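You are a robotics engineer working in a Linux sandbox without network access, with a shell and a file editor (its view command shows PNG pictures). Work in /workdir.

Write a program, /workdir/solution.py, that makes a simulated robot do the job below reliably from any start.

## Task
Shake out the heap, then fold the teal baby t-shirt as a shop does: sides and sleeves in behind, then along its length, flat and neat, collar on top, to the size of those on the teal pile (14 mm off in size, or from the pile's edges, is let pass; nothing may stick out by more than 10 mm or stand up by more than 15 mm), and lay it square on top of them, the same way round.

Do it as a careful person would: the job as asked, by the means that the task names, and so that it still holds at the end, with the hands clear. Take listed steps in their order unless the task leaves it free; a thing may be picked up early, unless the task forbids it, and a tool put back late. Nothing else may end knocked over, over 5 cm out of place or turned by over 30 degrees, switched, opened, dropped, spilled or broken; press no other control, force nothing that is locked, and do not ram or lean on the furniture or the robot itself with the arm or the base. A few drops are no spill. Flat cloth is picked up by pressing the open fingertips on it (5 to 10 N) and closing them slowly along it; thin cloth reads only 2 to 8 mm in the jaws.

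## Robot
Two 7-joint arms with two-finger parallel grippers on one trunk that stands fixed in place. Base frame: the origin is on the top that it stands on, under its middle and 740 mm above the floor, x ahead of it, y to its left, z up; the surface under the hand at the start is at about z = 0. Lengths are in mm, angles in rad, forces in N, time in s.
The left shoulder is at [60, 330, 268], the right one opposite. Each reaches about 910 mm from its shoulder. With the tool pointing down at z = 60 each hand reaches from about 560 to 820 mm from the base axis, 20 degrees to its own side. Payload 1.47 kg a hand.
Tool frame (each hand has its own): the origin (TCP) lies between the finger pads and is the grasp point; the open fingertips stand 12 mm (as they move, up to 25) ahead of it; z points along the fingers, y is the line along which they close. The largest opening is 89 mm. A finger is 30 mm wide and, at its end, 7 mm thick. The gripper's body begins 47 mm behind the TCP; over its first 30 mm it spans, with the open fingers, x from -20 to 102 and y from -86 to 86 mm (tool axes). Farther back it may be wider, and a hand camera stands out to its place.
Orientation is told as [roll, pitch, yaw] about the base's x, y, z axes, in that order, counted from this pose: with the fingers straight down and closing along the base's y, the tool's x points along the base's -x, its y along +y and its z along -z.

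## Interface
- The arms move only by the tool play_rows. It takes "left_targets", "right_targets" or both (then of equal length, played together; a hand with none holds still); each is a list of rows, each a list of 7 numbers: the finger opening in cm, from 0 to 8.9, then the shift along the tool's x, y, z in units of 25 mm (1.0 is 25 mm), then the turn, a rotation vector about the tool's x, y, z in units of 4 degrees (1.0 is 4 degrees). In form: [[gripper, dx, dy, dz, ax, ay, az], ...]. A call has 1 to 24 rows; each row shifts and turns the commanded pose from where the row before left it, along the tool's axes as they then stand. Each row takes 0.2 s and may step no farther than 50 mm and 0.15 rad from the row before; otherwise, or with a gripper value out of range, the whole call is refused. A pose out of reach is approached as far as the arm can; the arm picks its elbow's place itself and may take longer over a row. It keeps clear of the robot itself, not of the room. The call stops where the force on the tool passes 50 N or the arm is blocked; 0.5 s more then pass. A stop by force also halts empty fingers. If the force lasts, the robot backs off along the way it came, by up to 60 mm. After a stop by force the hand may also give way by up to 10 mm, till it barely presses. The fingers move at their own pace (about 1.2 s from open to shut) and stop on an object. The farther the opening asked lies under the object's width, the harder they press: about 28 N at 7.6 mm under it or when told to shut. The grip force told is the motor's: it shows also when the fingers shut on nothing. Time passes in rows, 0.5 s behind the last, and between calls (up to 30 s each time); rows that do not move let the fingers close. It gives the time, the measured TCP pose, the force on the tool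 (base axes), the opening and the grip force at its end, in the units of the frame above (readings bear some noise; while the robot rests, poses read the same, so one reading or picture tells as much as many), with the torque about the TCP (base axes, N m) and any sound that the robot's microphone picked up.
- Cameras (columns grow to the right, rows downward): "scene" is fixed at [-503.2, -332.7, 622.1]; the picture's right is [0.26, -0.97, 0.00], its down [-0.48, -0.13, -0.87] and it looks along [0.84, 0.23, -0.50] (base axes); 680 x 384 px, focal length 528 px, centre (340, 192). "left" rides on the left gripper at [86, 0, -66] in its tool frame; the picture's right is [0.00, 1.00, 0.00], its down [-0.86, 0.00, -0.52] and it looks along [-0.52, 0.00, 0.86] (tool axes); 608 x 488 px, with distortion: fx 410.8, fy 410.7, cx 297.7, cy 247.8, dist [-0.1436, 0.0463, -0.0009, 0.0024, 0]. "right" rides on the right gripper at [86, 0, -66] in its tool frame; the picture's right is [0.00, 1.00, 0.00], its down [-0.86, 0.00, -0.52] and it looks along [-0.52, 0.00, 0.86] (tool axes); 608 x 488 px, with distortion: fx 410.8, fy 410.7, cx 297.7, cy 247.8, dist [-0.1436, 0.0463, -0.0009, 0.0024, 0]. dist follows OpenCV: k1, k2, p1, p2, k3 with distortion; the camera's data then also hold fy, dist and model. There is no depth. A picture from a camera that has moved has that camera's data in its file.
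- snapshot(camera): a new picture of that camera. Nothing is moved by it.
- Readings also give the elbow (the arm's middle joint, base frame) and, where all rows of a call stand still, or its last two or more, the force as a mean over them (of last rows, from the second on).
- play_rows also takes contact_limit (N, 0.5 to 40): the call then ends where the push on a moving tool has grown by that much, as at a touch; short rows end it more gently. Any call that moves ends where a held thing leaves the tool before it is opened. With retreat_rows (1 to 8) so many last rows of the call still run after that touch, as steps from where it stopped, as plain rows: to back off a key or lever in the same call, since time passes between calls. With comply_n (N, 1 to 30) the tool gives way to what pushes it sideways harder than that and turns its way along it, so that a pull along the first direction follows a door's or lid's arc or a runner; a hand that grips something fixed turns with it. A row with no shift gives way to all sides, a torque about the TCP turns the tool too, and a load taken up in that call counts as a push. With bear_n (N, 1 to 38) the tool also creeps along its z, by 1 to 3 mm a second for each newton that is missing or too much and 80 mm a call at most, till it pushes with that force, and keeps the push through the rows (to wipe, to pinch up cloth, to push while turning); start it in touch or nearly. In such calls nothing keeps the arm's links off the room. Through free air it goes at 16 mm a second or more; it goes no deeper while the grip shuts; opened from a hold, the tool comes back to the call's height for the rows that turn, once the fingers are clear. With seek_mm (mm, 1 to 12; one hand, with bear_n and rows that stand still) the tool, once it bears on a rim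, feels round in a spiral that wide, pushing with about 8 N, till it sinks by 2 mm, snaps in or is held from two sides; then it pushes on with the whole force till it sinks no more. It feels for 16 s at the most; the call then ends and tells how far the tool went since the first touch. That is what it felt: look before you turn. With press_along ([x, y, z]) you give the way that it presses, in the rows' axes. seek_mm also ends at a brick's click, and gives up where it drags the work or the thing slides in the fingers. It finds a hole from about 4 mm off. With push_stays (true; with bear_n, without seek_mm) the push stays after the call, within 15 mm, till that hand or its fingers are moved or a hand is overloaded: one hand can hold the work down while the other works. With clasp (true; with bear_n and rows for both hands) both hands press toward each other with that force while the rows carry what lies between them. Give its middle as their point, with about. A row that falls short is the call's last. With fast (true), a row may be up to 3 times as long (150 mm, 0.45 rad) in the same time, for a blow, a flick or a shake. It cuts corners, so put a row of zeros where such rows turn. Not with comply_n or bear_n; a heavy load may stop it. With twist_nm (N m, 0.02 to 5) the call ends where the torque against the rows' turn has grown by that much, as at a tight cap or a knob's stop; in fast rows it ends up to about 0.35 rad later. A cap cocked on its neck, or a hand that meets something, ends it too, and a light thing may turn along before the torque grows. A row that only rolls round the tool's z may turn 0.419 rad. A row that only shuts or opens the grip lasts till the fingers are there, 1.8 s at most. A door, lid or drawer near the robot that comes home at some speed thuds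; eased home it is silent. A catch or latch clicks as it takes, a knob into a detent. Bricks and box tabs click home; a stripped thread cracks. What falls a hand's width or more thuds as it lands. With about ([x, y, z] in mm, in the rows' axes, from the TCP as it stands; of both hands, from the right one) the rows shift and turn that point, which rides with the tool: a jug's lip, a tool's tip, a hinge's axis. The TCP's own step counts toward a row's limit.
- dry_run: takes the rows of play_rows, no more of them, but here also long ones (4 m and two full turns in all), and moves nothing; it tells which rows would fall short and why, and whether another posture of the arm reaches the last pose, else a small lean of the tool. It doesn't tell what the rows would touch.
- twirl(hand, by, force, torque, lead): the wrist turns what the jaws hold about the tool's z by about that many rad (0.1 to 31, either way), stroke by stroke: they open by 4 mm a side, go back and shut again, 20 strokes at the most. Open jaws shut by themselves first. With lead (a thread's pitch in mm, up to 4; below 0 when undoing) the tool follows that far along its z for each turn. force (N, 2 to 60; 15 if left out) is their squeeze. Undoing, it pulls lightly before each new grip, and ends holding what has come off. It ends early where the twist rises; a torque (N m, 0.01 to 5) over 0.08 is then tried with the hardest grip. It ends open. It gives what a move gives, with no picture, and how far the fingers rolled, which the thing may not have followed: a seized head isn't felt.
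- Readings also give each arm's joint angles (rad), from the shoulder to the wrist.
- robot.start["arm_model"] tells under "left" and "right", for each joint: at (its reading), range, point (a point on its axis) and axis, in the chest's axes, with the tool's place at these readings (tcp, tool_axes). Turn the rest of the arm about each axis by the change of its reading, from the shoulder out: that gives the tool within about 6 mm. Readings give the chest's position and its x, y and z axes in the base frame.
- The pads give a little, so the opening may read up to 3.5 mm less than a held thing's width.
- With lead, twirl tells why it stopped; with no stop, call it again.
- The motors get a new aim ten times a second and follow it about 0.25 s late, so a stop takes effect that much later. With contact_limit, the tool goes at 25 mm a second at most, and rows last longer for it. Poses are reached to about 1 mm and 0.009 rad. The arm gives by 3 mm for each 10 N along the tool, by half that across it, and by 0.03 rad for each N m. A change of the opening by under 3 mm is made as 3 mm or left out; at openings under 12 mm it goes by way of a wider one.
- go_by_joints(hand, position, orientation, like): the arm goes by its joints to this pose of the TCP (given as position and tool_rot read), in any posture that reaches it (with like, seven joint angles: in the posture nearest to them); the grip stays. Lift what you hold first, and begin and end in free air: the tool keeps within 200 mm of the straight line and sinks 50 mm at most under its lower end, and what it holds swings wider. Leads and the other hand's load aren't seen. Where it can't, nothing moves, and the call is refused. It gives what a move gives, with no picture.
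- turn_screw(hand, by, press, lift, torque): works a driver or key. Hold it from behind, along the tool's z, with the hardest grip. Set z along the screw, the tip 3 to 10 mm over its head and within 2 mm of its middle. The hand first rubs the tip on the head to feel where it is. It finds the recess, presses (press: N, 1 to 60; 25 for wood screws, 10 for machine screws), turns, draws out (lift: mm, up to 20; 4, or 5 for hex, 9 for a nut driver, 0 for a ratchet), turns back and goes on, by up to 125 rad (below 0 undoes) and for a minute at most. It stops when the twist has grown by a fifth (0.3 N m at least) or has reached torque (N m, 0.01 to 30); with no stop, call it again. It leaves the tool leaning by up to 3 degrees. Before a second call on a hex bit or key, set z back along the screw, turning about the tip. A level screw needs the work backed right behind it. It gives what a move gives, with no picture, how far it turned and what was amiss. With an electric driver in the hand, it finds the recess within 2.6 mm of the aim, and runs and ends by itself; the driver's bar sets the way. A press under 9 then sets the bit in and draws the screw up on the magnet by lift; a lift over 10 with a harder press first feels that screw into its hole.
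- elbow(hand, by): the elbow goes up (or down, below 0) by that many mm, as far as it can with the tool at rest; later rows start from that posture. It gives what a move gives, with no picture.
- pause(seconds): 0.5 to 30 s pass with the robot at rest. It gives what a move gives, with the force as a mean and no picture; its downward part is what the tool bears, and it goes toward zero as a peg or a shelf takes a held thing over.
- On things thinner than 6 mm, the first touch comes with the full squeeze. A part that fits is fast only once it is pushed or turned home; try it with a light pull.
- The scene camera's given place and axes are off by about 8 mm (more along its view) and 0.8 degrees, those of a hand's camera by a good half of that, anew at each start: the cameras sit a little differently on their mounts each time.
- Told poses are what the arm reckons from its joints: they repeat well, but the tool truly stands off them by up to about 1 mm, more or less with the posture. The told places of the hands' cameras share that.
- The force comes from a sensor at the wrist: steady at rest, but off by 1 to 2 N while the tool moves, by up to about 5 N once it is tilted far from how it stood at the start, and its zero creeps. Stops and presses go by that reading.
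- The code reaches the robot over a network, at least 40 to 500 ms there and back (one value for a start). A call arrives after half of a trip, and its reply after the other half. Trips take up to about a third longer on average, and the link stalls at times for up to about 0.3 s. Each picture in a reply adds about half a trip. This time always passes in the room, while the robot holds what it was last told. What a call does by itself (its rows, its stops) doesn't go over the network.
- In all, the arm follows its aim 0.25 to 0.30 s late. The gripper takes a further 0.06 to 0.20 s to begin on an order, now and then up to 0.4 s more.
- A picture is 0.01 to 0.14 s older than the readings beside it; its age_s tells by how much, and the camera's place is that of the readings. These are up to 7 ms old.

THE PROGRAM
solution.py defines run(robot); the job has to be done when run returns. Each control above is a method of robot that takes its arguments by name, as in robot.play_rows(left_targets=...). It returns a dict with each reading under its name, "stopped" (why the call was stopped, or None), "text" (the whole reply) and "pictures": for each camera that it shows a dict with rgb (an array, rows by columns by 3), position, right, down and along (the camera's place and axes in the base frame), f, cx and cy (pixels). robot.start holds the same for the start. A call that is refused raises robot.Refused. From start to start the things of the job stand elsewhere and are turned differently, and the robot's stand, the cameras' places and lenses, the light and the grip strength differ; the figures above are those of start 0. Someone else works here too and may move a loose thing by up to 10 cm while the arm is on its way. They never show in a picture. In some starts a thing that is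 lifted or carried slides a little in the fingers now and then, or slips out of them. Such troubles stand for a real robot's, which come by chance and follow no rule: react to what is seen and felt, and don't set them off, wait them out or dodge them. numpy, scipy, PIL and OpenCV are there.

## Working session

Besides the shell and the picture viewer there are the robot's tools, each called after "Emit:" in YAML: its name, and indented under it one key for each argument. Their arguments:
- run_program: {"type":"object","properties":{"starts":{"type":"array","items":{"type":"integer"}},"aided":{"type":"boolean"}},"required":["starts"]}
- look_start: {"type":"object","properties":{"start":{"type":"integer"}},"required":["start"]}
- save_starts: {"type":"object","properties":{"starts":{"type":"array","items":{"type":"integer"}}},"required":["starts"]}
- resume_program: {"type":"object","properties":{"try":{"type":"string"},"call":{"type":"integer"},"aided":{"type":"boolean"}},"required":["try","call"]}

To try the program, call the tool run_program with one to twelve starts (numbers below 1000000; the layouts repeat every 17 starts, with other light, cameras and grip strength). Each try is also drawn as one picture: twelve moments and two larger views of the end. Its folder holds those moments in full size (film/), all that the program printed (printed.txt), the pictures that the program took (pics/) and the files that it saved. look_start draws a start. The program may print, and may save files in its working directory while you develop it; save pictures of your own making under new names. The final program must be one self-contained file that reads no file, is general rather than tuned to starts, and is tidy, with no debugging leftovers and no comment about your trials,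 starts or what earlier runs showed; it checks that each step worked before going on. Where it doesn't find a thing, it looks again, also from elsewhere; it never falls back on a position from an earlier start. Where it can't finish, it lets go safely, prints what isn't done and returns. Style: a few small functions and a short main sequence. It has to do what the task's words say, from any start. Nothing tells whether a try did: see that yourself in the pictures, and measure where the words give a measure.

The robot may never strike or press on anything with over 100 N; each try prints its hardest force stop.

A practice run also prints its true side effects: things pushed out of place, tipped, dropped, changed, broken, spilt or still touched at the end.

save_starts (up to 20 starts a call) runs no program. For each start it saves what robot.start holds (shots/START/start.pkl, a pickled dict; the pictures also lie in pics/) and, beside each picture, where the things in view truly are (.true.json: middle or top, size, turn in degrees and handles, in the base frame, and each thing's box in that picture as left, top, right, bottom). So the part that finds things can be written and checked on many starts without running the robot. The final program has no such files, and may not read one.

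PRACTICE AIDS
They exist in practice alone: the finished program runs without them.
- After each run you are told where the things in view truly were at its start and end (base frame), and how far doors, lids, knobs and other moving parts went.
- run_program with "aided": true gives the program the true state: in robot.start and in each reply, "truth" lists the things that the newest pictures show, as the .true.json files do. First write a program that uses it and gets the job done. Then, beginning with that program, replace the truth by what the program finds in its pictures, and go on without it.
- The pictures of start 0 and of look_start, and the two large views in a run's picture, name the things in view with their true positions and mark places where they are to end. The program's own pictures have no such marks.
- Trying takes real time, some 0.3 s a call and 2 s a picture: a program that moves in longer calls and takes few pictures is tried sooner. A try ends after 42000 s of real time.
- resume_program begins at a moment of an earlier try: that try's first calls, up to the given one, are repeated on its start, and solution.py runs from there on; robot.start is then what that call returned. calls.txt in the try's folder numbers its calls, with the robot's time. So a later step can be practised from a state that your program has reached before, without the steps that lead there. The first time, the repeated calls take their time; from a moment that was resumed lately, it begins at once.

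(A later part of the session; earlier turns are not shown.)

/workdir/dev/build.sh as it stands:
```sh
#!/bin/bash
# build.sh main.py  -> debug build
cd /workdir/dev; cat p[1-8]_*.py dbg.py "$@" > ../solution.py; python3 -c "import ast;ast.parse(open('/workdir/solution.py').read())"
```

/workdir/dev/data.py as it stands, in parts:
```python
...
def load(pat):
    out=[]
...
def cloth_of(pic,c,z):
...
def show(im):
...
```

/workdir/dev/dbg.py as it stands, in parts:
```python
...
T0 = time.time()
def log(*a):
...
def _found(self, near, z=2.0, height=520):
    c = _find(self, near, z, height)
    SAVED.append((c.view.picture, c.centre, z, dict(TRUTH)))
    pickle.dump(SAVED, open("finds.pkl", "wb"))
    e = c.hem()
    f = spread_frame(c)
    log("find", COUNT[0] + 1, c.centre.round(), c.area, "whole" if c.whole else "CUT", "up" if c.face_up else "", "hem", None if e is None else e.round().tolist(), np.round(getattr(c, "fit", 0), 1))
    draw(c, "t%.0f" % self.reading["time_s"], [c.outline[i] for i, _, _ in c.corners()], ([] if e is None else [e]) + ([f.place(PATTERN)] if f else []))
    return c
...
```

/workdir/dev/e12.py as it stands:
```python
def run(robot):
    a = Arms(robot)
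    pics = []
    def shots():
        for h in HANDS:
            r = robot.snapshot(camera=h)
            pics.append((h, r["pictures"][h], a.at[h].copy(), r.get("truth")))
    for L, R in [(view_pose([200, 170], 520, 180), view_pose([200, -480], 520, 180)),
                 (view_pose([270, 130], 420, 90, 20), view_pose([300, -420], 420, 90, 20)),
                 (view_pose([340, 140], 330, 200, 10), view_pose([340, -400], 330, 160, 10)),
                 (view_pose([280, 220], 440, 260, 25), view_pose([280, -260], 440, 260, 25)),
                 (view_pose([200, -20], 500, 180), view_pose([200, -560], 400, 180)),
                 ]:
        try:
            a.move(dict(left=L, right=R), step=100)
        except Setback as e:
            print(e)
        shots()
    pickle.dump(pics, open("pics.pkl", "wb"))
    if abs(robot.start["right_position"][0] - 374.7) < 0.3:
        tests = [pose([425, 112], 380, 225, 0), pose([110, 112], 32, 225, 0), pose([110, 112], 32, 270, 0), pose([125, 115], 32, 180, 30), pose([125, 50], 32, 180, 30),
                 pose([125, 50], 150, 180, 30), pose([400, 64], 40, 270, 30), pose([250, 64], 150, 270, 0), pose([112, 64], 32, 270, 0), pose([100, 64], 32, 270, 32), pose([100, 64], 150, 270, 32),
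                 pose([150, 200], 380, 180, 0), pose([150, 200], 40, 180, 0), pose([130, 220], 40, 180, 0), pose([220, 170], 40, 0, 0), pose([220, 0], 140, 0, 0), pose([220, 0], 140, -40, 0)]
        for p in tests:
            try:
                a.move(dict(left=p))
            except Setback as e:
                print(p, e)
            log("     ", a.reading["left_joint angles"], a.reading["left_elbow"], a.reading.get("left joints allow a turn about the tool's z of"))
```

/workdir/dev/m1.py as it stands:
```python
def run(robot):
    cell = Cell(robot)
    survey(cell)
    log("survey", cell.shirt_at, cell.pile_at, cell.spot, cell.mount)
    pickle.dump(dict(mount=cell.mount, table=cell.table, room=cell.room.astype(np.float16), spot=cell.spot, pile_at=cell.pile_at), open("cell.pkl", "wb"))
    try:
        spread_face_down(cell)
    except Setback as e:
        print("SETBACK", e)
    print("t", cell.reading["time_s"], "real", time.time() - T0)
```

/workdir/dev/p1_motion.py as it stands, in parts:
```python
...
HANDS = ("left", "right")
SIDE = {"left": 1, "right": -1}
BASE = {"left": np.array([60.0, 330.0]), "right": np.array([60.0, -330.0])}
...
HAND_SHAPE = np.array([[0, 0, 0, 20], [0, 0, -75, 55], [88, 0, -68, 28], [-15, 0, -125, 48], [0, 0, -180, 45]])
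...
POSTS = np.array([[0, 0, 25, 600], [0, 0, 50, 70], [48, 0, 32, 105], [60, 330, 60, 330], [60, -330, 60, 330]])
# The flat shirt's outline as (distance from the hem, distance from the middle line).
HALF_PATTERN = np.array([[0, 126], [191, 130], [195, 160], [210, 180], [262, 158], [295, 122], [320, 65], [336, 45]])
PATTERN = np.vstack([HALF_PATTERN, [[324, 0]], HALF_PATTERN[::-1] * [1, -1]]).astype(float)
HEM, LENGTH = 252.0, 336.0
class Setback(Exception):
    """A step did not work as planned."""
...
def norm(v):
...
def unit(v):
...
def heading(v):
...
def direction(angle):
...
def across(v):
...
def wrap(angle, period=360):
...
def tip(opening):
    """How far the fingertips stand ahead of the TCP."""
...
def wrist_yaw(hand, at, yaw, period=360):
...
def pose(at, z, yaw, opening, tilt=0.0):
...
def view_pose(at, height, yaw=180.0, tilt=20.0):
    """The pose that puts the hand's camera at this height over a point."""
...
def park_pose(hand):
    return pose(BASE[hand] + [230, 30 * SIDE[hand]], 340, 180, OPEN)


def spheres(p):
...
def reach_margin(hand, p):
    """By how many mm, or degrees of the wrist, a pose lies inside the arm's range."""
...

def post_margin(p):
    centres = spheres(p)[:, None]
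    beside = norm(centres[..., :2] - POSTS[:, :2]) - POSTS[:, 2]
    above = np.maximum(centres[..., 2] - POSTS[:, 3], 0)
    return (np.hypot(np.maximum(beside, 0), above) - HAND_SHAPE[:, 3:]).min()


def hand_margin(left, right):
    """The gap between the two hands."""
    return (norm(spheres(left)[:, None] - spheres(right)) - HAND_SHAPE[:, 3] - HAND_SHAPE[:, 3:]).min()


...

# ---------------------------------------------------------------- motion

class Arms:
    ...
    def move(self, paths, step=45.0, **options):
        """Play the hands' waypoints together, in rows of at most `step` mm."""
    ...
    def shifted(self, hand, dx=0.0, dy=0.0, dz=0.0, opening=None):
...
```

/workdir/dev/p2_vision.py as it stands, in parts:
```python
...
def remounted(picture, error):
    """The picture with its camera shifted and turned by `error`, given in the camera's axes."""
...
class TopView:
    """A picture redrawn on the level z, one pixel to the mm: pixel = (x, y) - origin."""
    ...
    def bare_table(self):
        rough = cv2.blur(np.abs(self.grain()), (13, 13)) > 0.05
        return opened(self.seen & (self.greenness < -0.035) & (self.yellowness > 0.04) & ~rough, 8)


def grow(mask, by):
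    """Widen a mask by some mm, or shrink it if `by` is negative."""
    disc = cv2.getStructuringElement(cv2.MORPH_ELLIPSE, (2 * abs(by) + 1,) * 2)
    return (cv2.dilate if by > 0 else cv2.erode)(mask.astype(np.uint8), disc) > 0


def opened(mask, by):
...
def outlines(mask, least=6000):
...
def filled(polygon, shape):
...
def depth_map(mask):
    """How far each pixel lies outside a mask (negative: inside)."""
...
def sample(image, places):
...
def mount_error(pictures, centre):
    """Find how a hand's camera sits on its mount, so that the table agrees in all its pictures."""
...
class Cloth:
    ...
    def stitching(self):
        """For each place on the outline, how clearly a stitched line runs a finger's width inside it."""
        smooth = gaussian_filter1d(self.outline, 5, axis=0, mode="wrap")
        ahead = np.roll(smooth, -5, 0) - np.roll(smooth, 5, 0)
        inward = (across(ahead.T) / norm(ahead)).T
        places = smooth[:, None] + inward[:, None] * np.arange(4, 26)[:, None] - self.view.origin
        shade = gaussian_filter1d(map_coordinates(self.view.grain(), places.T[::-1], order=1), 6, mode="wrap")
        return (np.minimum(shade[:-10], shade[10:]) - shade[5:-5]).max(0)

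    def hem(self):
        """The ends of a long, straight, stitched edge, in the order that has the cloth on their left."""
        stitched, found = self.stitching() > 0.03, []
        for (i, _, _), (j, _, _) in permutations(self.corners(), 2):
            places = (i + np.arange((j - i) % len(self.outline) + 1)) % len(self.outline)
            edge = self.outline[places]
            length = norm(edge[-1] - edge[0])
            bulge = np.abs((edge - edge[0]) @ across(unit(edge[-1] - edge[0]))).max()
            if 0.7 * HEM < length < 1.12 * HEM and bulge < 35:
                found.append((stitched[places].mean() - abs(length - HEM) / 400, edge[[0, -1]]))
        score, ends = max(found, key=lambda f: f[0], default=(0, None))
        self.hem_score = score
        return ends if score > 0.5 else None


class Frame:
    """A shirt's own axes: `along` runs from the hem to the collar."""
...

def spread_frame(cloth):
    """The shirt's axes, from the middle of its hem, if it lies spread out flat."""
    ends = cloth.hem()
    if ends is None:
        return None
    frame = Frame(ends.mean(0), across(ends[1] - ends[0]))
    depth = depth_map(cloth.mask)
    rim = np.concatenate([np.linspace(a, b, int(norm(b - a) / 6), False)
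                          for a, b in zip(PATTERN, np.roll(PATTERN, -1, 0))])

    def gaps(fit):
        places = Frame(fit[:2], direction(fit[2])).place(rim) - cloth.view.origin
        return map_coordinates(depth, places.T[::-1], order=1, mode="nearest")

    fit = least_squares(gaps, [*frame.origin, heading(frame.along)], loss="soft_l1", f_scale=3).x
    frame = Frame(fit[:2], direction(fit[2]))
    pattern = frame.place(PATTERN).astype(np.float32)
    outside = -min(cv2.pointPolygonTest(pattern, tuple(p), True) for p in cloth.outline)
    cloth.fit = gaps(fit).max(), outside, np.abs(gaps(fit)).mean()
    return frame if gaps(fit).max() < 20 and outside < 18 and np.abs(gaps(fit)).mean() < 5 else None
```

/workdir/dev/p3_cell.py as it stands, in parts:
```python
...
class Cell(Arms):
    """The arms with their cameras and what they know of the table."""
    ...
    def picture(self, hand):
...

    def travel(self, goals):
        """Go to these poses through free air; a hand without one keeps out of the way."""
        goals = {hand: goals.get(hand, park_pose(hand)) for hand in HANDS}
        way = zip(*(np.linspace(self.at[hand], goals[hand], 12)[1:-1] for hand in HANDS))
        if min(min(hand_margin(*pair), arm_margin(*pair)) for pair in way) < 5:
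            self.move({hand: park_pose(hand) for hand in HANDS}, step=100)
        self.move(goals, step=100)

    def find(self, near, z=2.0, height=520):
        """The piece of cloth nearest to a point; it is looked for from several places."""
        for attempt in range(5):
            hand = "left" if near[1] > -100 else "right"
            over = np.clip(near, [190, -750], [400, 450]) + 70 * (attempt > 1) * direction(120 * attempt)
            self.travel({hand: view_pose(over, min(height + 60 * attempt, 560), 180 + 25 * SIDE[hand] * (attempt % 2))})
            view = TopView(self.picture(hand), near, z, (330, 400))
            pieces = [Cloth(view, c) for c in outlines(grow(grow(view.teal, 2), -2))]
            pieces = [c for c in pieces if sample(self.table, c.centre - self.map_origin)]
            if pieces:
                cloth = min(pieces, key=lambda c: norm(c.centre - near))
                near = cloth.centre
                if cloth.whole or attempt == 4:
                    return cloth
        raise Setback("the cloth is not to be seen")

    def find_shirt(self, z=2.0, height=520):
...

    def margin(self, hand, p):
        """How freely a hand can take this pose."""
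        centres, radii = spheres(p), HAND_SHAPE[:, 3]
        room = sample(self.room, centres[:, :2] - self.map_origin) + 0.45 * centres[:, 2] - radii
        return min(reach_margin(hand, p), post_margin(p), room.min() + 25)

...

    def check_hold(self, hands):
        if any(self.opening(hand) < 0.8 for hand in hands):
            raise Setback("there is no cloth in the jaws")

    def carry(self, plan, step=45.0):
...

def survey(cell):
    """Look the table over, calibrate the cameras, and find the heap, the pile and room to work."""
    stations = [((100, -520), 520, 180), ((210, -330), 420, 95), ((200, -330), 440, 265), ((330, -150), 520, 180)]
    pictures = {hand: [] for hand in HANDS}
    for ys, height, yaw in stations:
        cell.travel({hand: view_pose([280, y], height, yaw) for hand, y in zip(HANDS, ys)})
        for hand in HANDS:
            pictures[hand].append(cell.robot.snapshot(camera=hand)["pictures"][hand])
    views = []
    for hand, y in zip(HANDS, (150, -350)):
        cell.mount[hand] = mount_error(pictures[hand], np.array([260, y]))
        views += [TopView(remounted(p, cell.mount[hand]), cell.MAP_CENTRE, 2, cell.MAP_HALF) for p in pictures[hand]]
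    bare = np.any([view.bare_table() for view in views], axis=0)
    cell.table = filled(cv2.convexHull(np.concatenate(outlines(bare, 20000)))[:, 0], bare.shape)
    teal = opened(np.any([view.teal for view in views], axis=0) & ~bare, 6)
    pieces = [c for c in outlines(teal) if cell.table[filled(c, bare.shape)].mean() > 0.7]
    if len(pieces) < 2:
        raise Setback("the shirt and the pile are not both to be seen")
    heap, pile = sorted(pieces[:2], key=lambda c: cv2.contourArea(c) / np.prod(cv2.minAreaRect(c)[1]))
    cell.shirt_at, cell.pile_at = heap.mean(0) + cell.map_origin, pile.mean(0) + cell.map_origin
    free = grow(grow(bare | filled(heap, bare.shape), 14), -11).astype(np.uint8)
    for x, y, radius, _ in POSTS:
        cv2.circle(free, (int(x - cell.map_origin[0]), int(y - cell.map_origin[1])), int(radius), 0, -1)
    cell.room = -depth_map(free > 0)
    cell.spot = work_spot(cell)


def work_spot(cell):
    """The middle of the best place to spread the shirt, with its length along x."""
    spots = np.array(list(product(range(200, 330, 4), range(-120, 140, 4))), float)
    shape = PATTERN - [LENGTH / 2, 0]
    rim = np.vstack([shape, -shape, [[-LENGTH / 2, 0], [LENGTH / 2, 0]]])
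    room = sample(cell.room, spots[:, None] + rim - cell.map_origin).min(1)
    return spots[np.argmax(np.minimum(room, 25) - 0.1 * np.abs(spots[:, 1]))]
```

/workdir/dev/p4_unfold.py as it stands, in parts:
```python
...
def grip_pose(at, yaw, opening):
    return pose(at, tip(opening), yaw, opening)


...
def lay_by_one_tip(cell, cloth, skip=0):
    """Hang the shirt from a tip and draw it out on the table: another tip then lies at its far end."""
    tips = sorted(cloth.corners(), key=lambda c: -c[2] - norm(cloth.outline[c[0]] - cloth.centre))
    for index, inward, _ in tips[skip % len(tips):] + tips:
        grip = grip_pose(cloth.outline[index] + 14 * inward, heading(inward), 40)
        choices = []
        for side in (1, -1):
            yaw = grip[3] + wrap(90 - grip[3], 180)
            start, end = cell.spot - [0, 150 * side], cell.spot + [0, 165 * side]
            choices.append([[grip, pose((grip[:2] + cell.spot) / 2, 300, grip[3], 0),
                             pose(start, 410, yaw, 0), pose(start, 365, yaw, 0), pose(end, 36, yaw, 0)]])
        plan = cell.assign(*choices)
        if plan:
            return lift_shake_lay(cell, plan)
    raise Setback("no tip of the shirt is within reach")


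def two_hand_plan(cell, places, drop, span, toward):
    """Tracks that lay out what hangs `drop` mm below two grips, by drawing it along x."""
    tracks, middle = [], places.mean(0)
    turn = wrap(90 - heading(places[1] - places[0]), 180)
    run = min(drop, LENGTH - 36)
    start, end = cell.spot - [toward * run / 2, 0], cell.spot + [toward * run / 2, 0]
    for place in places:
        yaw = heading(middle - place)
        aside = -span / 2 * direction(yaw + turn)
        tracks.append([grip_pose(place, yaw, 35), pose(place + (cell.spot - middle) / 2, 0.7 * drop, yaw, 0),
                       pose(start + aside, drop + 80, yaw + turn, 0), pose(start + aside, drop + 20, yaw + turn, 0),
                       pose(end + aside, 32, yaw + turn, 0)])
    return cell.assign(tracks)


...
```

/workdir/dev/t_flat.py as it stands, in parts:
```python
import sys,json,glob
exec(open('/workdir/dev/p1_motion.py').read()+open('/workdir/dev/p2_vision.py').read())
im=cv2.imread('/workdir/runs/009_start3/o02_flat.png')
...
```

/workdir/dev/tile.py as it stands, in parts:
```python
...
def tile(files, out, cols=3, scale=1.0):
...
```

View /workdir/tmp/t.png

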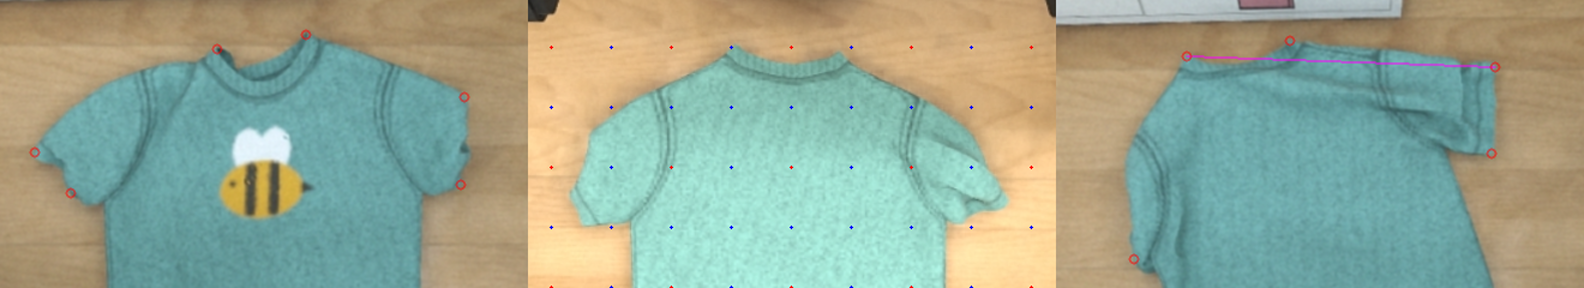

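```bash
cd /workdir
python3 - <<'E'
s=open('dev/p1_motion.py').read()
s=s.replace("[[0, 126], [191, 130], [195, 160], [210, 180], [262, 158], [295, 122], [320, 65], [336, 45]]","[[0, 126], [188, 129], [182, 168], [245, 205], [298, 114], [320, 65], [336, 45]]")
s=s.replace("BASE[hand] + [230, 30 * SIDE[hand]], 340","BASE[hand] + [200, 130 * SIDE[hand]], 340")
open('dev/p1_motion.py','w').write(s)

s=open('dev/p2_vision.py').read()
s=s.replace("np.arange(4, 26)","np.arange(4, 29)")
s=s.replace("found.append((stitched[places].mean() - abs(length - HEM) / 400, edge[[0, -1]]))","found.append((stitched[places].mean() - abs(length - HEM) / 400, edge[[0, -1]]))")
s=s.replace("return ends if score > 0.5 else None","return ends if score > (0.6 if self.area > 45000 else 0.8) else None")
a=s.index('def spread_frame')
s=s[:a]+'''def fit_pattern(cloth, guess, lowest=-131, highest=131):
    """Fit the part of the shirt's outline between two distances from its middle line to a silhouette."""
    depth = depth_map(cloth.mask)
    rim = np.concatenate([np.linspace(a, b, int(norm(b - a) / 6), False)
                          for a, b in zip(PATTERN, np.roll(PATTERN, -1, 0))])
    rim = rim[(rim[:, 1] > lowest) & (rim[:, 1] < highest)]

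    def gaps(fit):
        places = Frame(fit[:2], direction(fit[2])).place(rim) - cloth.view.origin
        return map_coordinates(depth, places.T[::-1], order=1, mode="nearest")

    fit = least_squares(gaps, [*guess.origin, heading(guess.along)], loss="soft_l1", f_scale=3).x
    return Frame(fit[:2], direction(fit[2])), gaps(fit)


def spread_frame(cloth):
    """The shirt's axes, from the middle of its hem, and how far it is off its pattern at the most."""
    ends = cloth.hem()
    if ends is None:
        return None, np.inf
    frame, gaps = fit_pattern(cloth, Frame(ends.mean(0), across(ends[1] - ends[0])))
    return frame, np.percentile(np.abs(gaps), 92)


def box(cloth, along):
    """The axes at the middle of the rectangle that a folded shirt fills, and its length and width."""
    angle = cv2.minAreaRect(cloth.outline.astype(np.float32))[2]
    frame = Frame(cloth.centre, direction(heading(along) + wrap(angle - heading(along), 90)))
    stations = np.linspace(-45, 45, 7)
    slope = np.polyfit(stations, [np.mean(edges(cloth, frame, at)) for at in stations], 1)[0]
    frame = Frame(cloth.centre, frame.along + slope * frame.side)
    local = frame.local(cloth.outline)
    low, high = np.median([edges(cloth, frame, at) for at in stations], axis=0)
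    first, last = np.percentile(local[:, 0], [3, 99])
    return Frame(frame.place([(first + last) / 2, (low + high) / 2]), frame.along), np.array([last - first, high - low])


def edges(cloth, frame, at):
    """Where the cloth ends on either side, at this distance along the frame."""
    local = frame.local(cloth.outline)
    sides = local[np.abs(local[:, 0] - at) < 5, 1]
    if not len(sides):
        raise Setback("the shirt is not where it should be")
    return sides.min(), sides.max()


def print_direction(cloth):
    """From the bee's body to its wings, which is the way to the collar."""
    view = cloth.view
    wings = grow(cloth.mask, -8) & ~view.teal & (view.yellowness < 0.04) & (view.light > np.median(view.light[cloth.mask]))
    wings = np.argwhere(opened(wings, 3))[:, ::-1] + view.origin
    if not cloth.face_up or len(wings) < 50:
        raise Setback("the print is not to be seen")
    return unit(wings.mean(0) - cloth.yellow.mean(0))
'''
open('dev/p2_vision.py','w').write(s)

s=open('dev/p3_cell.py').read()
a=s.index('    def travel'); b=s.index('    def find(')
s=s[:a]+'''    def travel(self, goals):
        """Go to these poses through free air; a hand without one keeps out of the way."""
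        goals = {hand: goals.get(hand, park_pose(hand)) for hand in HANDS}
        way = {hand: np.linspace(self.at[hand], goals[hand], 12)[1:-1] for hand in HANDS}
        if min(map(pair_margin, way["left"], way["right"])) < 5:
            self.move({hand: park_pose(hand) for hand in HANDS}, step=100)
        elif self.room is not None and min(self.clearance(p) for hand in HANDS for p in way[hand]) < 5:
            self.move({hand: self.shifted(hand, dz=max(0, 280 - self.at[hand][2])) for hand in HANDS}, step=100)
        else:
            return self.move(goals, step=100)
        self.move({hand: [p + [0, 0, max(0, 280 - p[2]), 0, 0, 0], p] for hand, p in goals.items()}, step=100)

'''+s[b:]
a=s.index('    def margin('); b=s.index('    def check_hold')
s=s[:a]+'''    def clearance(self, p):
        """The gap between a hand and what stands on the table, which is taken to lean away upward."""
        fingers = p[:2] + np.outer([1, -1], across(direction(p[3]))) * (p[5] / 2 + 4)
        centres = np.vstack([spheres(p), np.c_[fingers, [p[2] - 25] * 2]])
        room = sample(self.room, centres[:, :2] - self.map_origin) - np.r_[HAND_SHAPE[:, 3], 8, 8]
        return min(post_margin(p), (room + 0.33 * centres[:, 2] + 3 * np.maximum(centres[:, 2] - 320, 0)).min())

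    def assign(self, *choices):
        """Give each track of the best choice the hand, and the way round, that leave the most room."""
        plans = []
        for tracks in choices:
            for hands, turns in product(permutations(HANDS, len(tracks)), product((0, 180), repeat=len(tracks))):
                plan = {hand: np.array(track) for hand, track in zip(hands, tracks)}
                for (hand, track), turn in zip(plan.items(), turns):
                    middle = track.mean(0)
                    track[:, 3] += wrist_yaw(hand, middle, middle[3] + turn) - middle[3]
                margins = [min(reach_margin(hand, p), self.clearance(p)) for hand in plan for p in plan[hand]]
                margins += map(pair_margin, *(plan.get(hand, [park_pose(hand)] * len(tracks[0])) for hand in HANDS))
                plans.append((min(margins), np.minimum(margins, 40).mean() - 0.005 * sum(turns), plan))
        least, _, plan = max(plans, key=lambda p: min(p[0], 20) + p[1])
        self.least = least
        return plan if least > -3 else None

    def pinch(self, plan, slide=(0, 0)):
        """Set the open fingertips on the cloth at each track's first pose and close them along it."""
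        self.travel({hand: track[0] + [0, 0, 105, 0, 0, 0] for hand, track in plan.items()})
        paths = {}
        for hand, track in plan.items():
            down, width = track[0], track[0, 5]
            paths[hand] = [down + [0, 0, dz, 0, 0, 0] for dz in (4, 0, 0)]
            for share in (0.2, 0.4, 0.6, 1.0):
                left = width * (1 - share)
                paths[hand].append(down + [*np.multiply(slide, share), tip(left) - tip(width), 0, 0, left - width])
        self.move(paths, step=12)
        self.check_hold(plan)

'''+s[b:]
s=s.replace('''    bare = np.any([view.bare_table() for view in views], axis=0)
''','''    votes = np.sum([view.bare_table() for view in views], axis=0)
    bare = votes > 0
''')
s=s.replace('''    free = grow(grow(bare | filled(heap, bare.shape), 14), -11).astype(np.uint8)
    for x, y, radius, _ in POSTS:
        cv2.circle(free, (int(x - cell.map_origin[0]), int(y - cell.map_origin[1])), int(radius), 0, -1)
    cell.room = -depth_map(free > 0)
''','''    mostly_bare = bare & (2 * votes >= np.sum([view.seen & ~view.teal for view in views], axis=0))
    cell.room = -depth_map(grow(grow(mostly_bare | filled(heap, bare.shape), 16), -12))
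''')
s=s.replace("- 0.1 * np.abs(spots[:, 1])","- 0.5 * np.abs(spots[:, 1])")
open('dev/p3_cell.py','w').write(s)

s=open('dev/p1_motion.py').read()
a=s.index('def hand_margin'); b=s.index('# ---------------------------------------------------------------- motion')
s=s[:a]+'''def pair_margin(left, right):
    """The gap between the two hands, or between the two arms seen from above."""
    hands = norm(spheres(left)[:, None] - spheres(right)) - HAND_SHAPE[:, 3] - HAND_SHAPE[:, 3:]
    arms = [np.linspace(BASE[hand], p[:2], 25) for hand, p in zip(HANDS, (left, right))]
    return min(hands.min(), norm(arms[0][:, None] - arms[1]).min() - 90)


'''+s[b:]
open('dev/p1_motion.py','w').write(s)

s=open('dev/p4_unfold.py').read()
s=s.replace("return pose(at, tip(opening), yaw, opening)","return pose(at, tip(opening) + 0.5, yaw, opening)")
a=s.index('def two_hand_plan')
s=s[:a]+'''def two_hand_plan(cell, places, drop, span, toward, stop):
    """Tracks that lay out what hangs `drop` mm below two grips, ending `stop` mm past the work spot along x."""
    tracks, middle = [], places.mean(0)
    turn = wrap(90 - heading(places[1] - places[0]), 180)
    end = cell.spot + [toward * stop, 0]
    start = end - [toward * min(drop, stop + 150), 0]
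    for place in places:
        yaw = heading(middle - place)
        aside = -span / 2 * direction(yaw + turn)
        tracks.append([grip_pose(place, yaw, 32), pose(place + (cell.spot - middle) / 2, 0.7 * drop, yaw, 0),
                       pose(start + aside, drop + 85, yaw + turn, 0), pose(start + aside, drop + 20, yaw + turn, 0),
                       pose(end + aside, 31, yaw + turn, 0)])
    return cell.assign(tracks)


def far_ends_plan(cell, cloth):
    hull = cv2.convexHull(cloth.outline.astype(np.float32))[:, 0]
    ends = hull[list(np.unravel_index(norm(hull[:, None] - hull).argmax(), (len(hull),) * 2))]
    places = ends + 18 * np.outer([1, -1], unit(ends[1] - ends[0]))
    return two_hand_plan(cell, places, 250, norm(places[1] - places[0]), 1, 120)


def hem_plan(cell, cloth):
    ends = cloth.hem()
    along = unit(ends[1] - ends[0])
    places = ends + 13 * np.outer([1, -1], along) + 11 * across(along)
    return two_hand_plan(cell, places, LENGTH - 10, HEM - 32, -1, 135)


def shoulder_plan(cell, cloth, frame):
    """Held by the tops of its sleeves, the shirt lies down with the sleeves flat, and on the face wanted."""
    toward = 1 if (frame.along[0] > 0) != cloth.face_up else -1
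    local = frame.local(cloth.outline)
    tops = [local[np.abs(local[:, 1] - side) < 5, 0].max(initial=0) for side in (-125, 125)]
    places = frame.place(np.c_[np.subtract(tops, 12), [-125, 125]])
    return two_hand_plan(cell, places, 285, norm(places[1] - places[0]) + 4, toward, 112)


def spread_face_down(cell):
    """Shake the shirt out until it lies flat with its print underneath."""
    done = []
    for attempt in range(14):
        cloth = cell.find_shirt()
        frame, misfit = spread_frame(cloth)
        if misfit < 12 and not cloth.face_up and done[-1:] == ["shoulders"]:
            return cloth, frame
        if misfit < 22 and done[-2:] != ["shoulders"] * 2:
            way, plan = "shoulders", shoulder_plan(cell, cloth, frame)
        elif frame and done[-2:] != ["hem"] * 2:
            way, plan = "hem", hem_plan(cell, cloth)
        else:
            way, plan = "ends", far_ends_plan(cell, cloth) if done[-1:] == ["tip"] else None
        if plan:
            lift_shake_lay(cell, plan)
        else:
            lay_by_one_tip(cell, cloth, attempt // 5)
        done.append(way if plan else "tip")
    raise Setback("the shirt would not spread out flat")
'''
s=s.replace('''    for index, inward, _ in tips[skip % len(tips):] + tips:
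''','''    tips = [c for c in tips if sample(cell.room, cloth.outline[c[0]] - cell.map_origin) > 60] + tips
    for index, inward, _ in tips[skip:] + tips:
''')
s=s.replace("cell.spot - [0, 150 * side], cell.spot + [0, 165 * side]","cell.spot - [0, 150 * side], cell.spot + [0, 175 * side]")
open('dev/p4_unfold.py','w').write(s)

s=open('dev/dbg.py').read()
s=s.replace("f = spread_frame(c)","f, mis = spread_frame(c)").replace('np.round(getattr(c, "fit", 0), 1))','round(c.hem_score, 2), "misfit", round(mis, 1))').replace("if f else []","if mis < 30 else []")
s+='''_assign = Cell.assign
def _asg(self, *c):
    p = _assign(self, *c)
    log("  assign least %.0f" % self.least, p and {h: t[0, :4].round().tolist() for h, t in p.items()})
    return p
Cell.assign = _asg
'''
open('dev/dbg.py','w').write(s)
E
cat > dev/t_plan.py <<'E'
exec(open('/workdir/dev/data.py').read())
ims=[]
for s in (0,7):
    P=pickle.load(open(f'/workdir/runs/017_start{s}/pics.pkl','rb'))
    Q={h:[p[1] for p in P if p[0]==h] for h in HANDS}
    Q={h:[Q[h][i] for i in (0,1,3,4)] for h in HANDS}
    class R:
        start=pickle.load(open(f'/workdir/shots/{s}/start.pkl','rb'))
        def snapshot(self,camera): return dict(pictures={camera:Q[camera].pop(0)})
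    c=Cell(R()); c.travel=lambda g:None
    survey(c); print(c.shirt_at,c.pile_at,c.spot,[int(sample(c.room,np.array(p)-c.map_origin)) for p in [(420,0),(420,120),(338,-269),(513,42),(320,-260),(80,0),(100,110)]])
    im=np.dstack([np.clip(c.room*4,0,255),c.table*80,c.room*0]).astype(np.uint8)
    cv2.polylines(im,[(PATTERN-[168,0]+c.spot-c.map_origin).astype(np.int32)],True,(255,255,255),2)
    ims.append(show(im))
pickle.dump(dict(room=c.room,spot=c.spot),open('/workdir/tmp/room.pkl','wb'))
pr=lambda t,p:print('  ',t,round(c.least),p and {h[0]:q[[0,-1],:4].round().astype(int).tolist() for h,q in p.items()})
lift_shake_lay=lambda cell,plan:pr('tip',plan)
for name,pic,cen,z,T in load('018_start[04]'):
    if name[3:] not in 's0.1 s0.2 s0.4 s0.5 s0.11 s0.12 s0.14 s4.2 s4.8'.split(): continue
    cl=cloth_of(pic,cen,z); f,m=spread_frame(cl); print(name,round(cl.hem_score,2),round(m,1))
    if m<22: pr('sh',shoulder_plan(c,cl,f)); cl.face_up=not cl.face_up; pr('sh',shoulder_plan(c,cl,f))
    elif f: pr('hem',hem_plan(c,cl))
    else: lay_by_one_tip(c,cl); pr('ends',far_ends_plan(c,cl))
tile(ims,'/workdir/tmp/t.png',3,0.35)
E
python3 dev/t_plan.py
```

```text
[ 126.6 -106. ] [ 248.37 -576.11] [244.   0.] [18, 17, 20, -76, 40, 30, 99]
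[ 125.02 -105.22] [ 163.88 -494.16] [240.   0.] [17, 16, 16, -12, 36, 34, 112]
018s0.1 0 inf
   tip 104 {'l': [[204, -152, 25, 120], [240, -175, 36, 90]]}
   ends -39 None
018s0.2 0.28 inf
   tip 104 {'r': [[292, 156, 25, 309], [240, 175, 36, 270]]}
   ends 3 {'r': [[308, -51, 26, 106], [360, -114, 31, 90]], 'l': [[243, 169, 26, 106], [360, 114, 31, 90]]}
018s0.4 0.75 26.7
   hem -4 None
018s0.5 0.95 7.5
   sh -9 None
   sh -9 None
018s0.11 0.99 78.4
   hem -3 None
018s0.12 0.85 10.2
   sh 4 {'r': [[382, -110, 26, 91], [128, -127, 31, 90]], 'l': [[376, 140, 26, 271], [128, 127, 31, 270]]}
   sh 18 {'r': [[382, -110, 26, 271], [352, -127, 31, 270]], 'l': [[376, 140, 26, 91], [352, 127, 31, 90]]}
018s0.14 0.81 45.3
   hem -23 None
018s4.2 0.33 inf
   tip 71 {'l': [[252, -250, 25, 99], [240, -175, 36, 90]]}
   ends -7 None
018s4.8 0.97 84.0
   hem 1 {'l': [[256, 99, 26, 247], [105, 110, 31, 270]], 'r': [[174, -97, 26, 247], [105, -110, 31, 270]]}
```

```bash
cd /workdir && python3 - <<'E'
s=open('dev/p3_cell.py').read()
a=s.index('def survey'); b=s.index('def work_spot')
s=s[:a]+'''def survey(cell):
    """Look the table over, calibrate the cameras, and find the heap, the pile and room to work."""
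    stations = [([280, 100], [280, -520], 520, 180), ([280, 210], [280, -330], 420, 95),
                ([430, 120], [430, -300], 480, 265), ([280, 330], [280, -150], 520, 180)]
    pictures, views = {hand: [] for hand in HANDS}, []
    for *places, height, yaw in stations:
        cell.travel({hand: view_pose(at, height, yaw) for hand, at in zip(HANDS, places)})
        for hand in HANDS:
            pictures[hand].append(cell.robot.snapshot(camera=hand)["pictures"][hand])
    for hand, y in zip(HANDS, (150, -350)):
        cell.mount[hand] = mount_error(pictures[hand], np.array([260, y]))
        views += [TopView(remounted(p, cell.mount[hand]), cell.MAP_CENTRE, 2, cell.MAP_HALF) for p in pictures[hand]]
    bare = [view.bare_table() for view in views]
    votes = np.sum(bare, axis=0)
    cell.table = filled(cv2.convexHull(np.concatenate(outlines(votes > 0, 20000)))[:, 0], votes.shape)
    teal = opened(np.any([view.teal for view in views], axis=0) & (votes == 0), 6)
    pieces = [c for c in outlines(teal) if cell.table[filled(c, votes.shape)].mean() > 0.7]
    if len(pieces) < 2:
        raise Setback("the shirt and the pile are not both to be seen")
    heap, pile = sorted(pieces[:2], key=lambda c: cv2.contourArea(c) / np.prod(cv2.minAreaRect(c)[1]))
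    cell.shirt_at, cell.pile_at = heap.mean(0) + cell.map_origin, pile.mean(0) + cell.map_origin
    clear_below = 2 * votes >= np.sum([view.seen & ~view.teal for view in views], axis=0).clip(1)
    clear_above = np.any([view.raised(mask | view.teal, 70) for view, mask in zip(views, bare)], axis=0)
    cell.room = -depth_map(grow(grow(clear_below & clear_above | filled(heap, votes.shape), 16), -12))
    cell.spot = work_spot(cell)


'''+s[b:]
s=s.replace("        self.least = least\n","        self.least, self.best = least, plan\n")
open('dev/p3_cell.py','w').write(s)
s=open('dev/p2_vision.py').read()
s=s.replace('''~rough, 8)
''','''~rough, 8)

    def raised(self, mask, z):
        """Where the lines of sight onto a mask pass through the level z."""
        *foot, height = self.picture["position"] - [*self.origin, 0]
        shrink = cv2.getRotationMatrix2D(tuple(foot), 0, 1 - z / height)
        return cv2.warpAffine(mask.astype(np.uint8), shrink, mask.shape[::-1]) > 0
''')
open('dev/p2_vision.py','w').write(s)
s=open('dev/p4_unfold.py').read()
s=s.replace("1, 120)","1, 140)")
open('dev/p4_unfold.py','w').write(s)
s=open('dev/t_plan.py').read()
s=s.replace("pr=lambda t,p:print('  ',t,round(c.least),p and {h[0]:q[[0,-1],:4].round().astype(int).tolist() for h,q in p.items()})",'''c.room=pickle.load(open('/workdir/tmp/room.pkl','rb'))['room']
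def pr(t,p):
    if p: return
    print('  ',t,round(c.least))
    for h,q in c.best.items():
        print('     ',h,q[0,:4].round(),'reach',[int(reach_margin(h,x)) for x in q],'post',[int(post_margin(x)) for x in q],'room',[int(c.clearance(x)) for x in q])
    if len(c.best)==2: print('      pair',[int(pair_margin(a,b)) for a,b in zip(c.best['left'],c.best['right'])])''').replace("pickle.dump(dict(room","0 and pickle.dump(dict(room")
open('dev/t_plan.py','w').write(s)
E
python3 dev/t_plan.py
```

```text
[ 126.6 -106. ] [ 248.37 -576.11] [228.   0.] [-10, -6, 17, -88, 37, 30, 99]
[ 125.02 -105.22] [ 163.88 -494.16] [236.   0.] [-11, -8, 12, -46, 31, 14, 91]
018s0.1 0 inf
   ends -39
      right [ 198. -151.   26.  141.] reach [14, 81, 5, 5, 42] post [111, 181, 71, 71, 251] room [111, 159, 71, 71, 64]
      left [ 66. -44.  26. 141.] reach [119, 128, 154, 154, 117] post [-39, 33, 72, 72, 251] room [-39, 33, 72, 72, 42]
      pair [0, 0, 0, 0, 0]
018s0.2 0.28 inf
018s0.4 0.75 26.7
   hem -4
      right [ 248. -129.   26.  193.] reach [62, 121, 114, 114, 13] post [151, 129, 312, 290, -2] room [135, 129, 312, 193, -2]
      left [411. -93.  26. 193.] reach [107, 106, 45, 45, 0] post [284, 278, 299, 275, 35] room [19, 54, 299, 147, 35]
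      pair [-3, -3, 49, 49, 49]
018s0.5 0.95 7.5
   sh -9
      right [421. -38.  26. 112.] reach [62, 60, -2, -2, 44] post [288, 271, 68, 44, 222] room [-8, 134, 68, 44, 48]
      left [329. 195.  26. 112.] reach [88, 137, 162, 162, 115] post [182, 143, 41, 41, 235] room [76, 143, 41, 41, 67]
      pair [79, 79, 83, 83, 83]
   sh -9
      right [421. -38.  26. 112.] reach [62, 60, 48, 48, 2] post [288, 271, 277, 260, 43] room [-8, 134, 277, 189, 43]
      left [329. 195.  26. 112.] reach [88, 137, 111, 111, 2] post [182, 143, 288, 272, 25] room [76, 143, 226, 130, 25]
      pair [79, 79, 83, 83, 83]
018s0.11 0.99 78.4
   hem -3
      left [204. 179.  26. 260.] reach [-3, 42, 45, 45, 0] post [83, 121, 299, 275, 35] room [83, 121, 299, 147, 35]
      right [164. -46.  26. 260.] reach [90, 152, 114, 114, 13] post [37, 125, 312, 290, -2] room [37, 125, 312, 193, -2]
      pair [57, 57, 49, 49, 49]
018s0.12 0.85 10.2
018s0.14 0.81 45.3
   hem -23
      left [380. 181.  26. 203.] reach [121, 110, 45, 45, 0] post [235, 253, 299, 275, 35] room [-23, 67, 299, 147, 35]
      right [188.  98.  26. 203.] reach [119, 119, 114, 114, 13] post [84, 78, 312, 290, -2] room [84, 78, 312, 193, -2]
      pair [38, 38, 49, 49, 49]
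018s4.2 0.33 inf
   ends -7
      right [ 247. -247.   26.  283.] reach [-6, 98, 147, 147, 106] post [89, 119, 80, 55, 237] room [81, 119, 80, 55, 47]
      left [169.  91.  26. 103.] reach [50, 98, 147, 147, 106] post [64, 112, 80, 55, 237] room [64, 112, 80, 55, 39]
      pair [115, 115, 115, 115, 115]
018s4.8 0.97 84.0
```

```bash
cd /workdir && python3 - <<'E'
s=open('dev/p3_cell.py').read()
s=s.replace('''        fingers = p[:2] + np.outer([1, -1], across(direction(p[3]))) * (p[5] / 2 + 4)
        centres = np.vstack([spheres(p), np.c_[fingers, [p[2] - 25] * 2]])
        room = sample(self.room, centres[:, :2] - self.map_origin) - np.r_[HAND_SHAPE[:, 3], 8, 8]
''','''        fingers = Frame(p[:2], direction(p[3])).place(list(product((-15, 15), (-p[5] / 2 - 7, p[5] / 2 + 7))))
        centres = np.vstack([spheres(p), np.c_[fingers, [p[2] - 25] * 4]])
        room = sample(self.room, centres[:, :2] - self.map_origin) - np.r_[HAND_SHAPE[:, 3], [3] * 4]
''')
s=s.replace("votes.shape), 16), -12))","votes.shape), 14), -14))")
s=s.replace('''middle[3] + turn) - middle[3]
''','''middle[3] + turn) - middle[3]
                    track[:] = [within_reach(hand, p) for p in track]
''')
s=s.replace('''        for tracks in choices:
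''','''        for rank, tracks in enumerate(choices):
''').replace("- 0.005 * sum(turns), plan","- 0.005 * sum(turns) - 2 * rank, plan").replace("min(p[0], 20) + p[1]","3 * min(p[0], 10) + p[1]")
open('dev/p3_cell.py','w').write(s)
s=open('dev/p1_motion.py').read()
s=s.replace('''def post_margin''','''def within_reach(hand, p):
    """The pose, leaned about its fingertips if it lies too near the arm's base."""
    if reach_margin(hand, p) > 8:
        return p
    leaned = [p + [*(0.43 * tilt * direction(p[3])), 0.17 * abs(tilt), 0, tilt, 0] for tilt in (0, 4, -4, 8, -8)]
    return max(leaned, key=lambda q: min(reach_margin(hand, q), 8))


def post_margin''')
open('dev/p1_motion.py','w').write(s)
s=open('dev/p4_unfold.py').read()
a=s.index('def two_hand_plan'); b=s.index('def far_ends_plan')
s=s[:a]+'''def two_hand_plan(cell, places, drop, span, stops):
    """Tracks that lay out what hangs `drop` mm below two grips, ending at one of these stops along x."""
    choices, middle = [], places.mean(0)
    turn = wrap(90 - heading(places[1] - places[0]), 180)
    for skew, stop in product((0, 35, -35), stops):
        end = cell.spot + [stop, 0]
        start = end - [np.sign(stop) * min(drop, abs(stop) + 150), 0]
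        choices.append([])
        for place in places:
            yaw = heading(middle - place)
            aside = -span / 2 * direction(yaw + turn)
            choices[-1].append([grip_pose(place, yaw + skew, 32), pose(place + (cell.spot - middle) / 2, 0.7 * drop, yaw, 0),
                                pose(start + aside, drop + 85, yaw + turn, 0), pose(start + aside, drop + 20, yaw + turn, 0),
                                pose(end + aside, 31, yaw + turn, 0)])
    return cell.assign(*choices)


'''+s[b:]
s=s.replace("places[0]), 1, 140)","places[0]), (140, 120))").replace("HEM - 32, -1, 135)","HEM - 32, (-130, -118))").replace("+ 4, toward, 112)","+ 4, (toward * 112, toward * 100))")
open('dev/p4_unfold.py','w').write(s)
E
cat > dev/p5_fold.py <<'E'


# ---------------------------------------------------------------- folding

def fold_track(start, end, yaw, opening, last_z, arch=0.8):
    """A grip whose inner finger stands on `start`, and the arc that takes it over to `end`."""
    way, radius = unit(end - start), norm(end - start) / 2
    track = [grip_pose(start - way * opening / 2, yaw, opening)]
    for angle in np.linspace(0, np.pi, 9)[1:]:
        height = arch * radius * np.sin(angle) + last_z * min(1, 2 * angle / np.pi)
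        track.append(pose(start + way * radius * (1 - np.cos(angle)), tip(0) + height, yaw, 0))
    return track


def fold_over(cell, plan, way):
    opening = next(iter(plan.values()))[0, 5]
    cell.pinch(plan, way * opening / 2)
    cell.carry(plan)
    cell.move({hand: [cell.shifted(hand, opening=24)] * 2 + [cell.shifted(hand, *(14 * way), 4, 24),
                                                            cell.shifted(hand, *(30 * way), 40, 24),
                                                            cell.shifted(hand, *(30 * way), 110, 24)] for hand in plan})


def fold_side(cell, cloth, frame, side, line):
    """Turn one side and its sleeve over, so that the fold lies `line` mm from the shirt's middle."""
    local = frame.local(cloth.outline) * [1, side]
    sleeve = local[local[:, 1] > local[:, 1].max() - 12].mean(0)
    way = -side * frame.side

    def track(along, edge, last_z):
        start, end = edge - 22, 2 * line - (edge - 22) + V["short"]
        return fold_track(frame.place([along, side * start]), frame.place([along, side * end]), heading(frame.along), 28, last_z)

    arm = track(sleeve[0] - 5, sleeve[1], V["sleeve_z"])
    seams = [track(along, np.max(side * np.array(edges(cloth, frame, along))), 7) for along in (22, 40, 58)]
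    for choices in ([[(arm, seam) for seam in seams]] if V["two"] else [[(arm,)], [(seam,) for seam in seams]]):
        plan = cell.assign(*choices)
        if not plan:
            raise Setback("there is no room to fold a side in")
        fold_over(cell, plan, way)


def fold_sides(cell, cloth, frame, width):
    fold_side(cell, cloth, frame, 1, width / 2)
    cloth = cell.find_shirt(z=4)
    frame, _ = fit_pattern(cloth, frame, highest=55)
    first = np.median([edges(cloth, frame, at)[1] for at in range(40, 280, 30)])
    log("edges", [np.round(edges(cloth, frame, at)).tolist() for at in range(10, 310, 40)])
    fold_side(cell, cloth, frame, -1, np.clip(width - first, width / 2 - 8, width / 2 + 8))
    cloth = cell.find_shirt(z=6)
    middle, size = box(cloth, frame.along)
    frame = Frame(middle.place([-size[0] / 2, 0]), middle.along)
    log("strip", size, [np.round(edges(cloth, frame, at)).tolist() for at in range(10, 310, 40)])
    return cloth, frame, size


def fold_length(cell, frame, strip, length):
    """Bring the shoulders over onto the hem. They go up first, which draws the hem in to make room."""
    held = strip[0] - 48
    drawn = 85
    end = drawn + 2 * (length - 48) + V["bend"] - held
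    end = drawn + held - 2 * (length - 48) - V["bend"]
    yaw, tracks = heading(frame.side), []
    for side in (1, -1):
        grip = frame.place([held + 17, side * 64])
        way = [(held - 8, 40), (held - 10, 85), (held - 22, 112), (0.65 * held + 0.35 * end - 8, 118),
               (0.3 * held + 0.7 * end, 95), (end + 22, 55), (end, 20)]
        tracks.append([grip_pose(grip, yaw, 34)] + [pose(frame.place([a, side * 65]), tip(0) + z, yaw, 0) for a, z in way])
    plan = cell.assign(tracks)
    if not plan:
        raise Setback("there is no room to fold the shirt in half")
    fold_over(cell, plan, -frame.along)
    cell.shirt_at = frame.place([end + length / 2 - 48, 0])
    cloth = cell.find_shirt(z=14, height=380)
    return cloth, *box(cloth, -frame.along)
E
python3 - <<'E'
s=open('/workdir/dev/p5_fold.py').read()
s=s.replace('''    end = drawn + 2 * (length - 48) + V["bend"] - held\n''','')
open('/workdir/dev/p5_fold.py','w').write(s)
E
cat > dev/m2.py <<'E'
STARTS = [[374.7, -462.1, 355.7], [433.7, -445.7, 295.3], [462.0, 34.8, 275.1], [413.5, -484.4, 287.4], [360.6, -529.4, 347.4], [367.0, -525.1, 308.3], [325.5, -423.1, 366.8], [390.4, -531.2, 339.7], [371.1, -453.5, 341.2], [383.0, -513.5, 352.3], [363.3, -536.4, 328.1], [394.2, -505.4, 332.9], [353.3, -486.7, 363.5], [356.9, -532.2, 320.0], [419.4, -484.4, 324.4], [379.1, -401.7, 312.0], [415.4, -470.9, 286.8]]
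V = dict(short=10, sleeve_z=10, two=True, bend=28)
def run(robot):
    k = int(np.argmin(norm(np.array(STARTS) - robot.start["right_position"])))
    V["two"] = k not in (3, 6)
    cell = Cell(robot)
    survey(cell)
    log("survey", cell.shirt_at, cell.pile_at, cell.spot, [int(sample(cell.room, np.array(p) - cell.map_origin)) for p in [(420, 0), (420, 120), (338, -269), (513, 42), (320, -260), (80, 0)]])
    pickle.dump(dict(mount=cell.mount, table=cell.table, room=cell.room.astype(np.float16), spot=cell.spot, pile_at=cell.pile_at), open("cell.pkl", "wb"))
    try:
        cell.find(cell.pile_at, 32, 330)
        cloth, frame = spread_face_down(cell)
        log("FLAT")
        cloth, frame, size = fold_sides(cell, cloth, frame, 163)
        cloth, frame, size = fold_length(cell, frame, size, 176)
        log("packet", size)
    except Setback as e:
        print("SETBACK", e)
    print("t", cell.reading["time_s"], "real", round(time.time() - T0))
E
sed -i 's/for attempt in range(14)/for attempt in range(7)/' dev/p4_unfold.py
cat >> dev/t_plan.py <<'E'
V = dict(short=10, sleeve_z=10, two=True, bend=28)
c.room=pickle.load(open('/workdir/tmp/room.pkl','rb'))['room']; c.spot=np.array([242.,0])
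class Fake: pass
fold_over=lambda cell,plan,way:print('ok',round(c.least),{h[0]:q[[0,-1],:5].round().astype(int).tolist() for h,q in plan.items()})
for sgn in (1,-1):
    f=Frame(c.spot-[sgn*168,0],[sgn,0]); cl=Fake(); P=f.place(PATTERN)
    cl.outline=np.concatenate([np.linspace(a,b,60) for a,b in zip(P,np.roll(P,-1,0))])
    for side in (1,-1):
        try: fold_side(c,cl,f,side,81)
        except Setback as e: pr(e,None)
    c.find_shirt=lambda **k:1/0
    try: fold_length(c,f,[336,163],176)
    except Setback as e: pr(e,None)
    except ZeroDivisionError: pass
E
python3 dev/t_plan.py | cut -c1-230; dev/build.sh m2.py
```

```text
[ 126.6 -106. ] [ 248.37 -576.11] [228.   0.] [-13, -10, 13, -92, 33, 26, 94]
[ 125.02 -105.22] [ 163.88 -494.16] [236.   0.] [-15, -13, 7, -50, 27, 10, 86]
018s0.1 0 inf
   ends -39
      right [ 198. -151.   26.  141.] reach [14, 81, 5, 5, 42] post [111, 181, 80, 71, 251] room [111, 159, 80, 71, 64]
      left [ 66. -44.  26. 141.] reach [119, 128, 154, 154, 117] post [-39, 33, 72, 72, 251] room [-39, 33, 72, 72, 42]
      pair [0, 0, 13, 13, 0]
018s0.2 0.28 inf
018s0.4 0.75 26.7
   hem -4
      right [ 248. -129.   26.  193.] reach [62, 121, 114, 114, 14] post [151, 129, 312, 290, 2] room [135, 129, 312, 185, 2]
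      left [411. -93.  26. 193.] reach [107, 106, 45, 45, 1] post [284, 278, 299, 275, 37] room [19, 54, 299, 148, 37]
      pair [-3, -3, 49, 49, 49]
018s0.5 0.95 7.5
   sh -5
      right [421. -38.  26. 112.] reach [62, 60, -2, -2, 44] post [288, 271, 78, 27, 222] room [-5, 134, 78, 27, 48]
      left [329. 195.  26. 112.] reach [88, 137, 162, 162, 115] post [182, 143, 41, 41, 235] room [76, 143, 41, 41, 67]
      pair [79, 79, 97, 97, 83]
   sh -5
      right [421. -38.  26. 112.] reach [62, 60, 48, 48, 7] post [288, 271, 277, 260, 49] room [-5, 134, 277, 181, 49]
      left [329. 195.  26. 112.] reach [88, 137, 111, 111, 21] post [182, 143, 288, 272, 22] room [76, 143, 228, 130, 22]
      pair [79, 79, 83, 83, 70]
018s0.11 0.99 78.4
018s0.12 0.85 10.2
018s0.14 0.81 45.3
018s4.2 0.33 inf
018s4.8 0.97 84.0
ok 11 {'r': [[308, 191, 26, 180, 0], [308, -5, 34, 180, 0]], 'l': [[132, 119, 26, 180, 0], [132, 67, 31, 180, 0]]}
ok 11 {'l': [[308, -191, 26, 180, 0], [308, 5, 34, 180, 0]], 'r': [[132, -119, 26, 180, 0], [132, -67, 31, 180, 0]]}
ok 2 {'l': [[379, 64, 25, 270, 0], [163, 65, 44, 270, 0]], 'r': [[379, -64, 25, 90, 0], [163, -65, 44, 90, 0]]}
ok -2 {'r': [[180, -191, 27, 180, -8], [176, 5, 34, 180, 0]], 'l': [[388, -118, 26, 180, 0], [388, -68, 31, 180, 0]]}
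ok -2 {'l': [[180, 191, 27, 180, -8], [176, -5, 34, 180, 0]], 'r': [[388, 118, 26, 360, 0], [388, 68, 31, 360, 0]]}
ok 0 {'r': [[105, -67, 27, 90, -8], [321, -65, 44, 90, 0]], 'l': [[105, 67, 27, 270, -8], [321, 65, 44, 270, 0]]}
```

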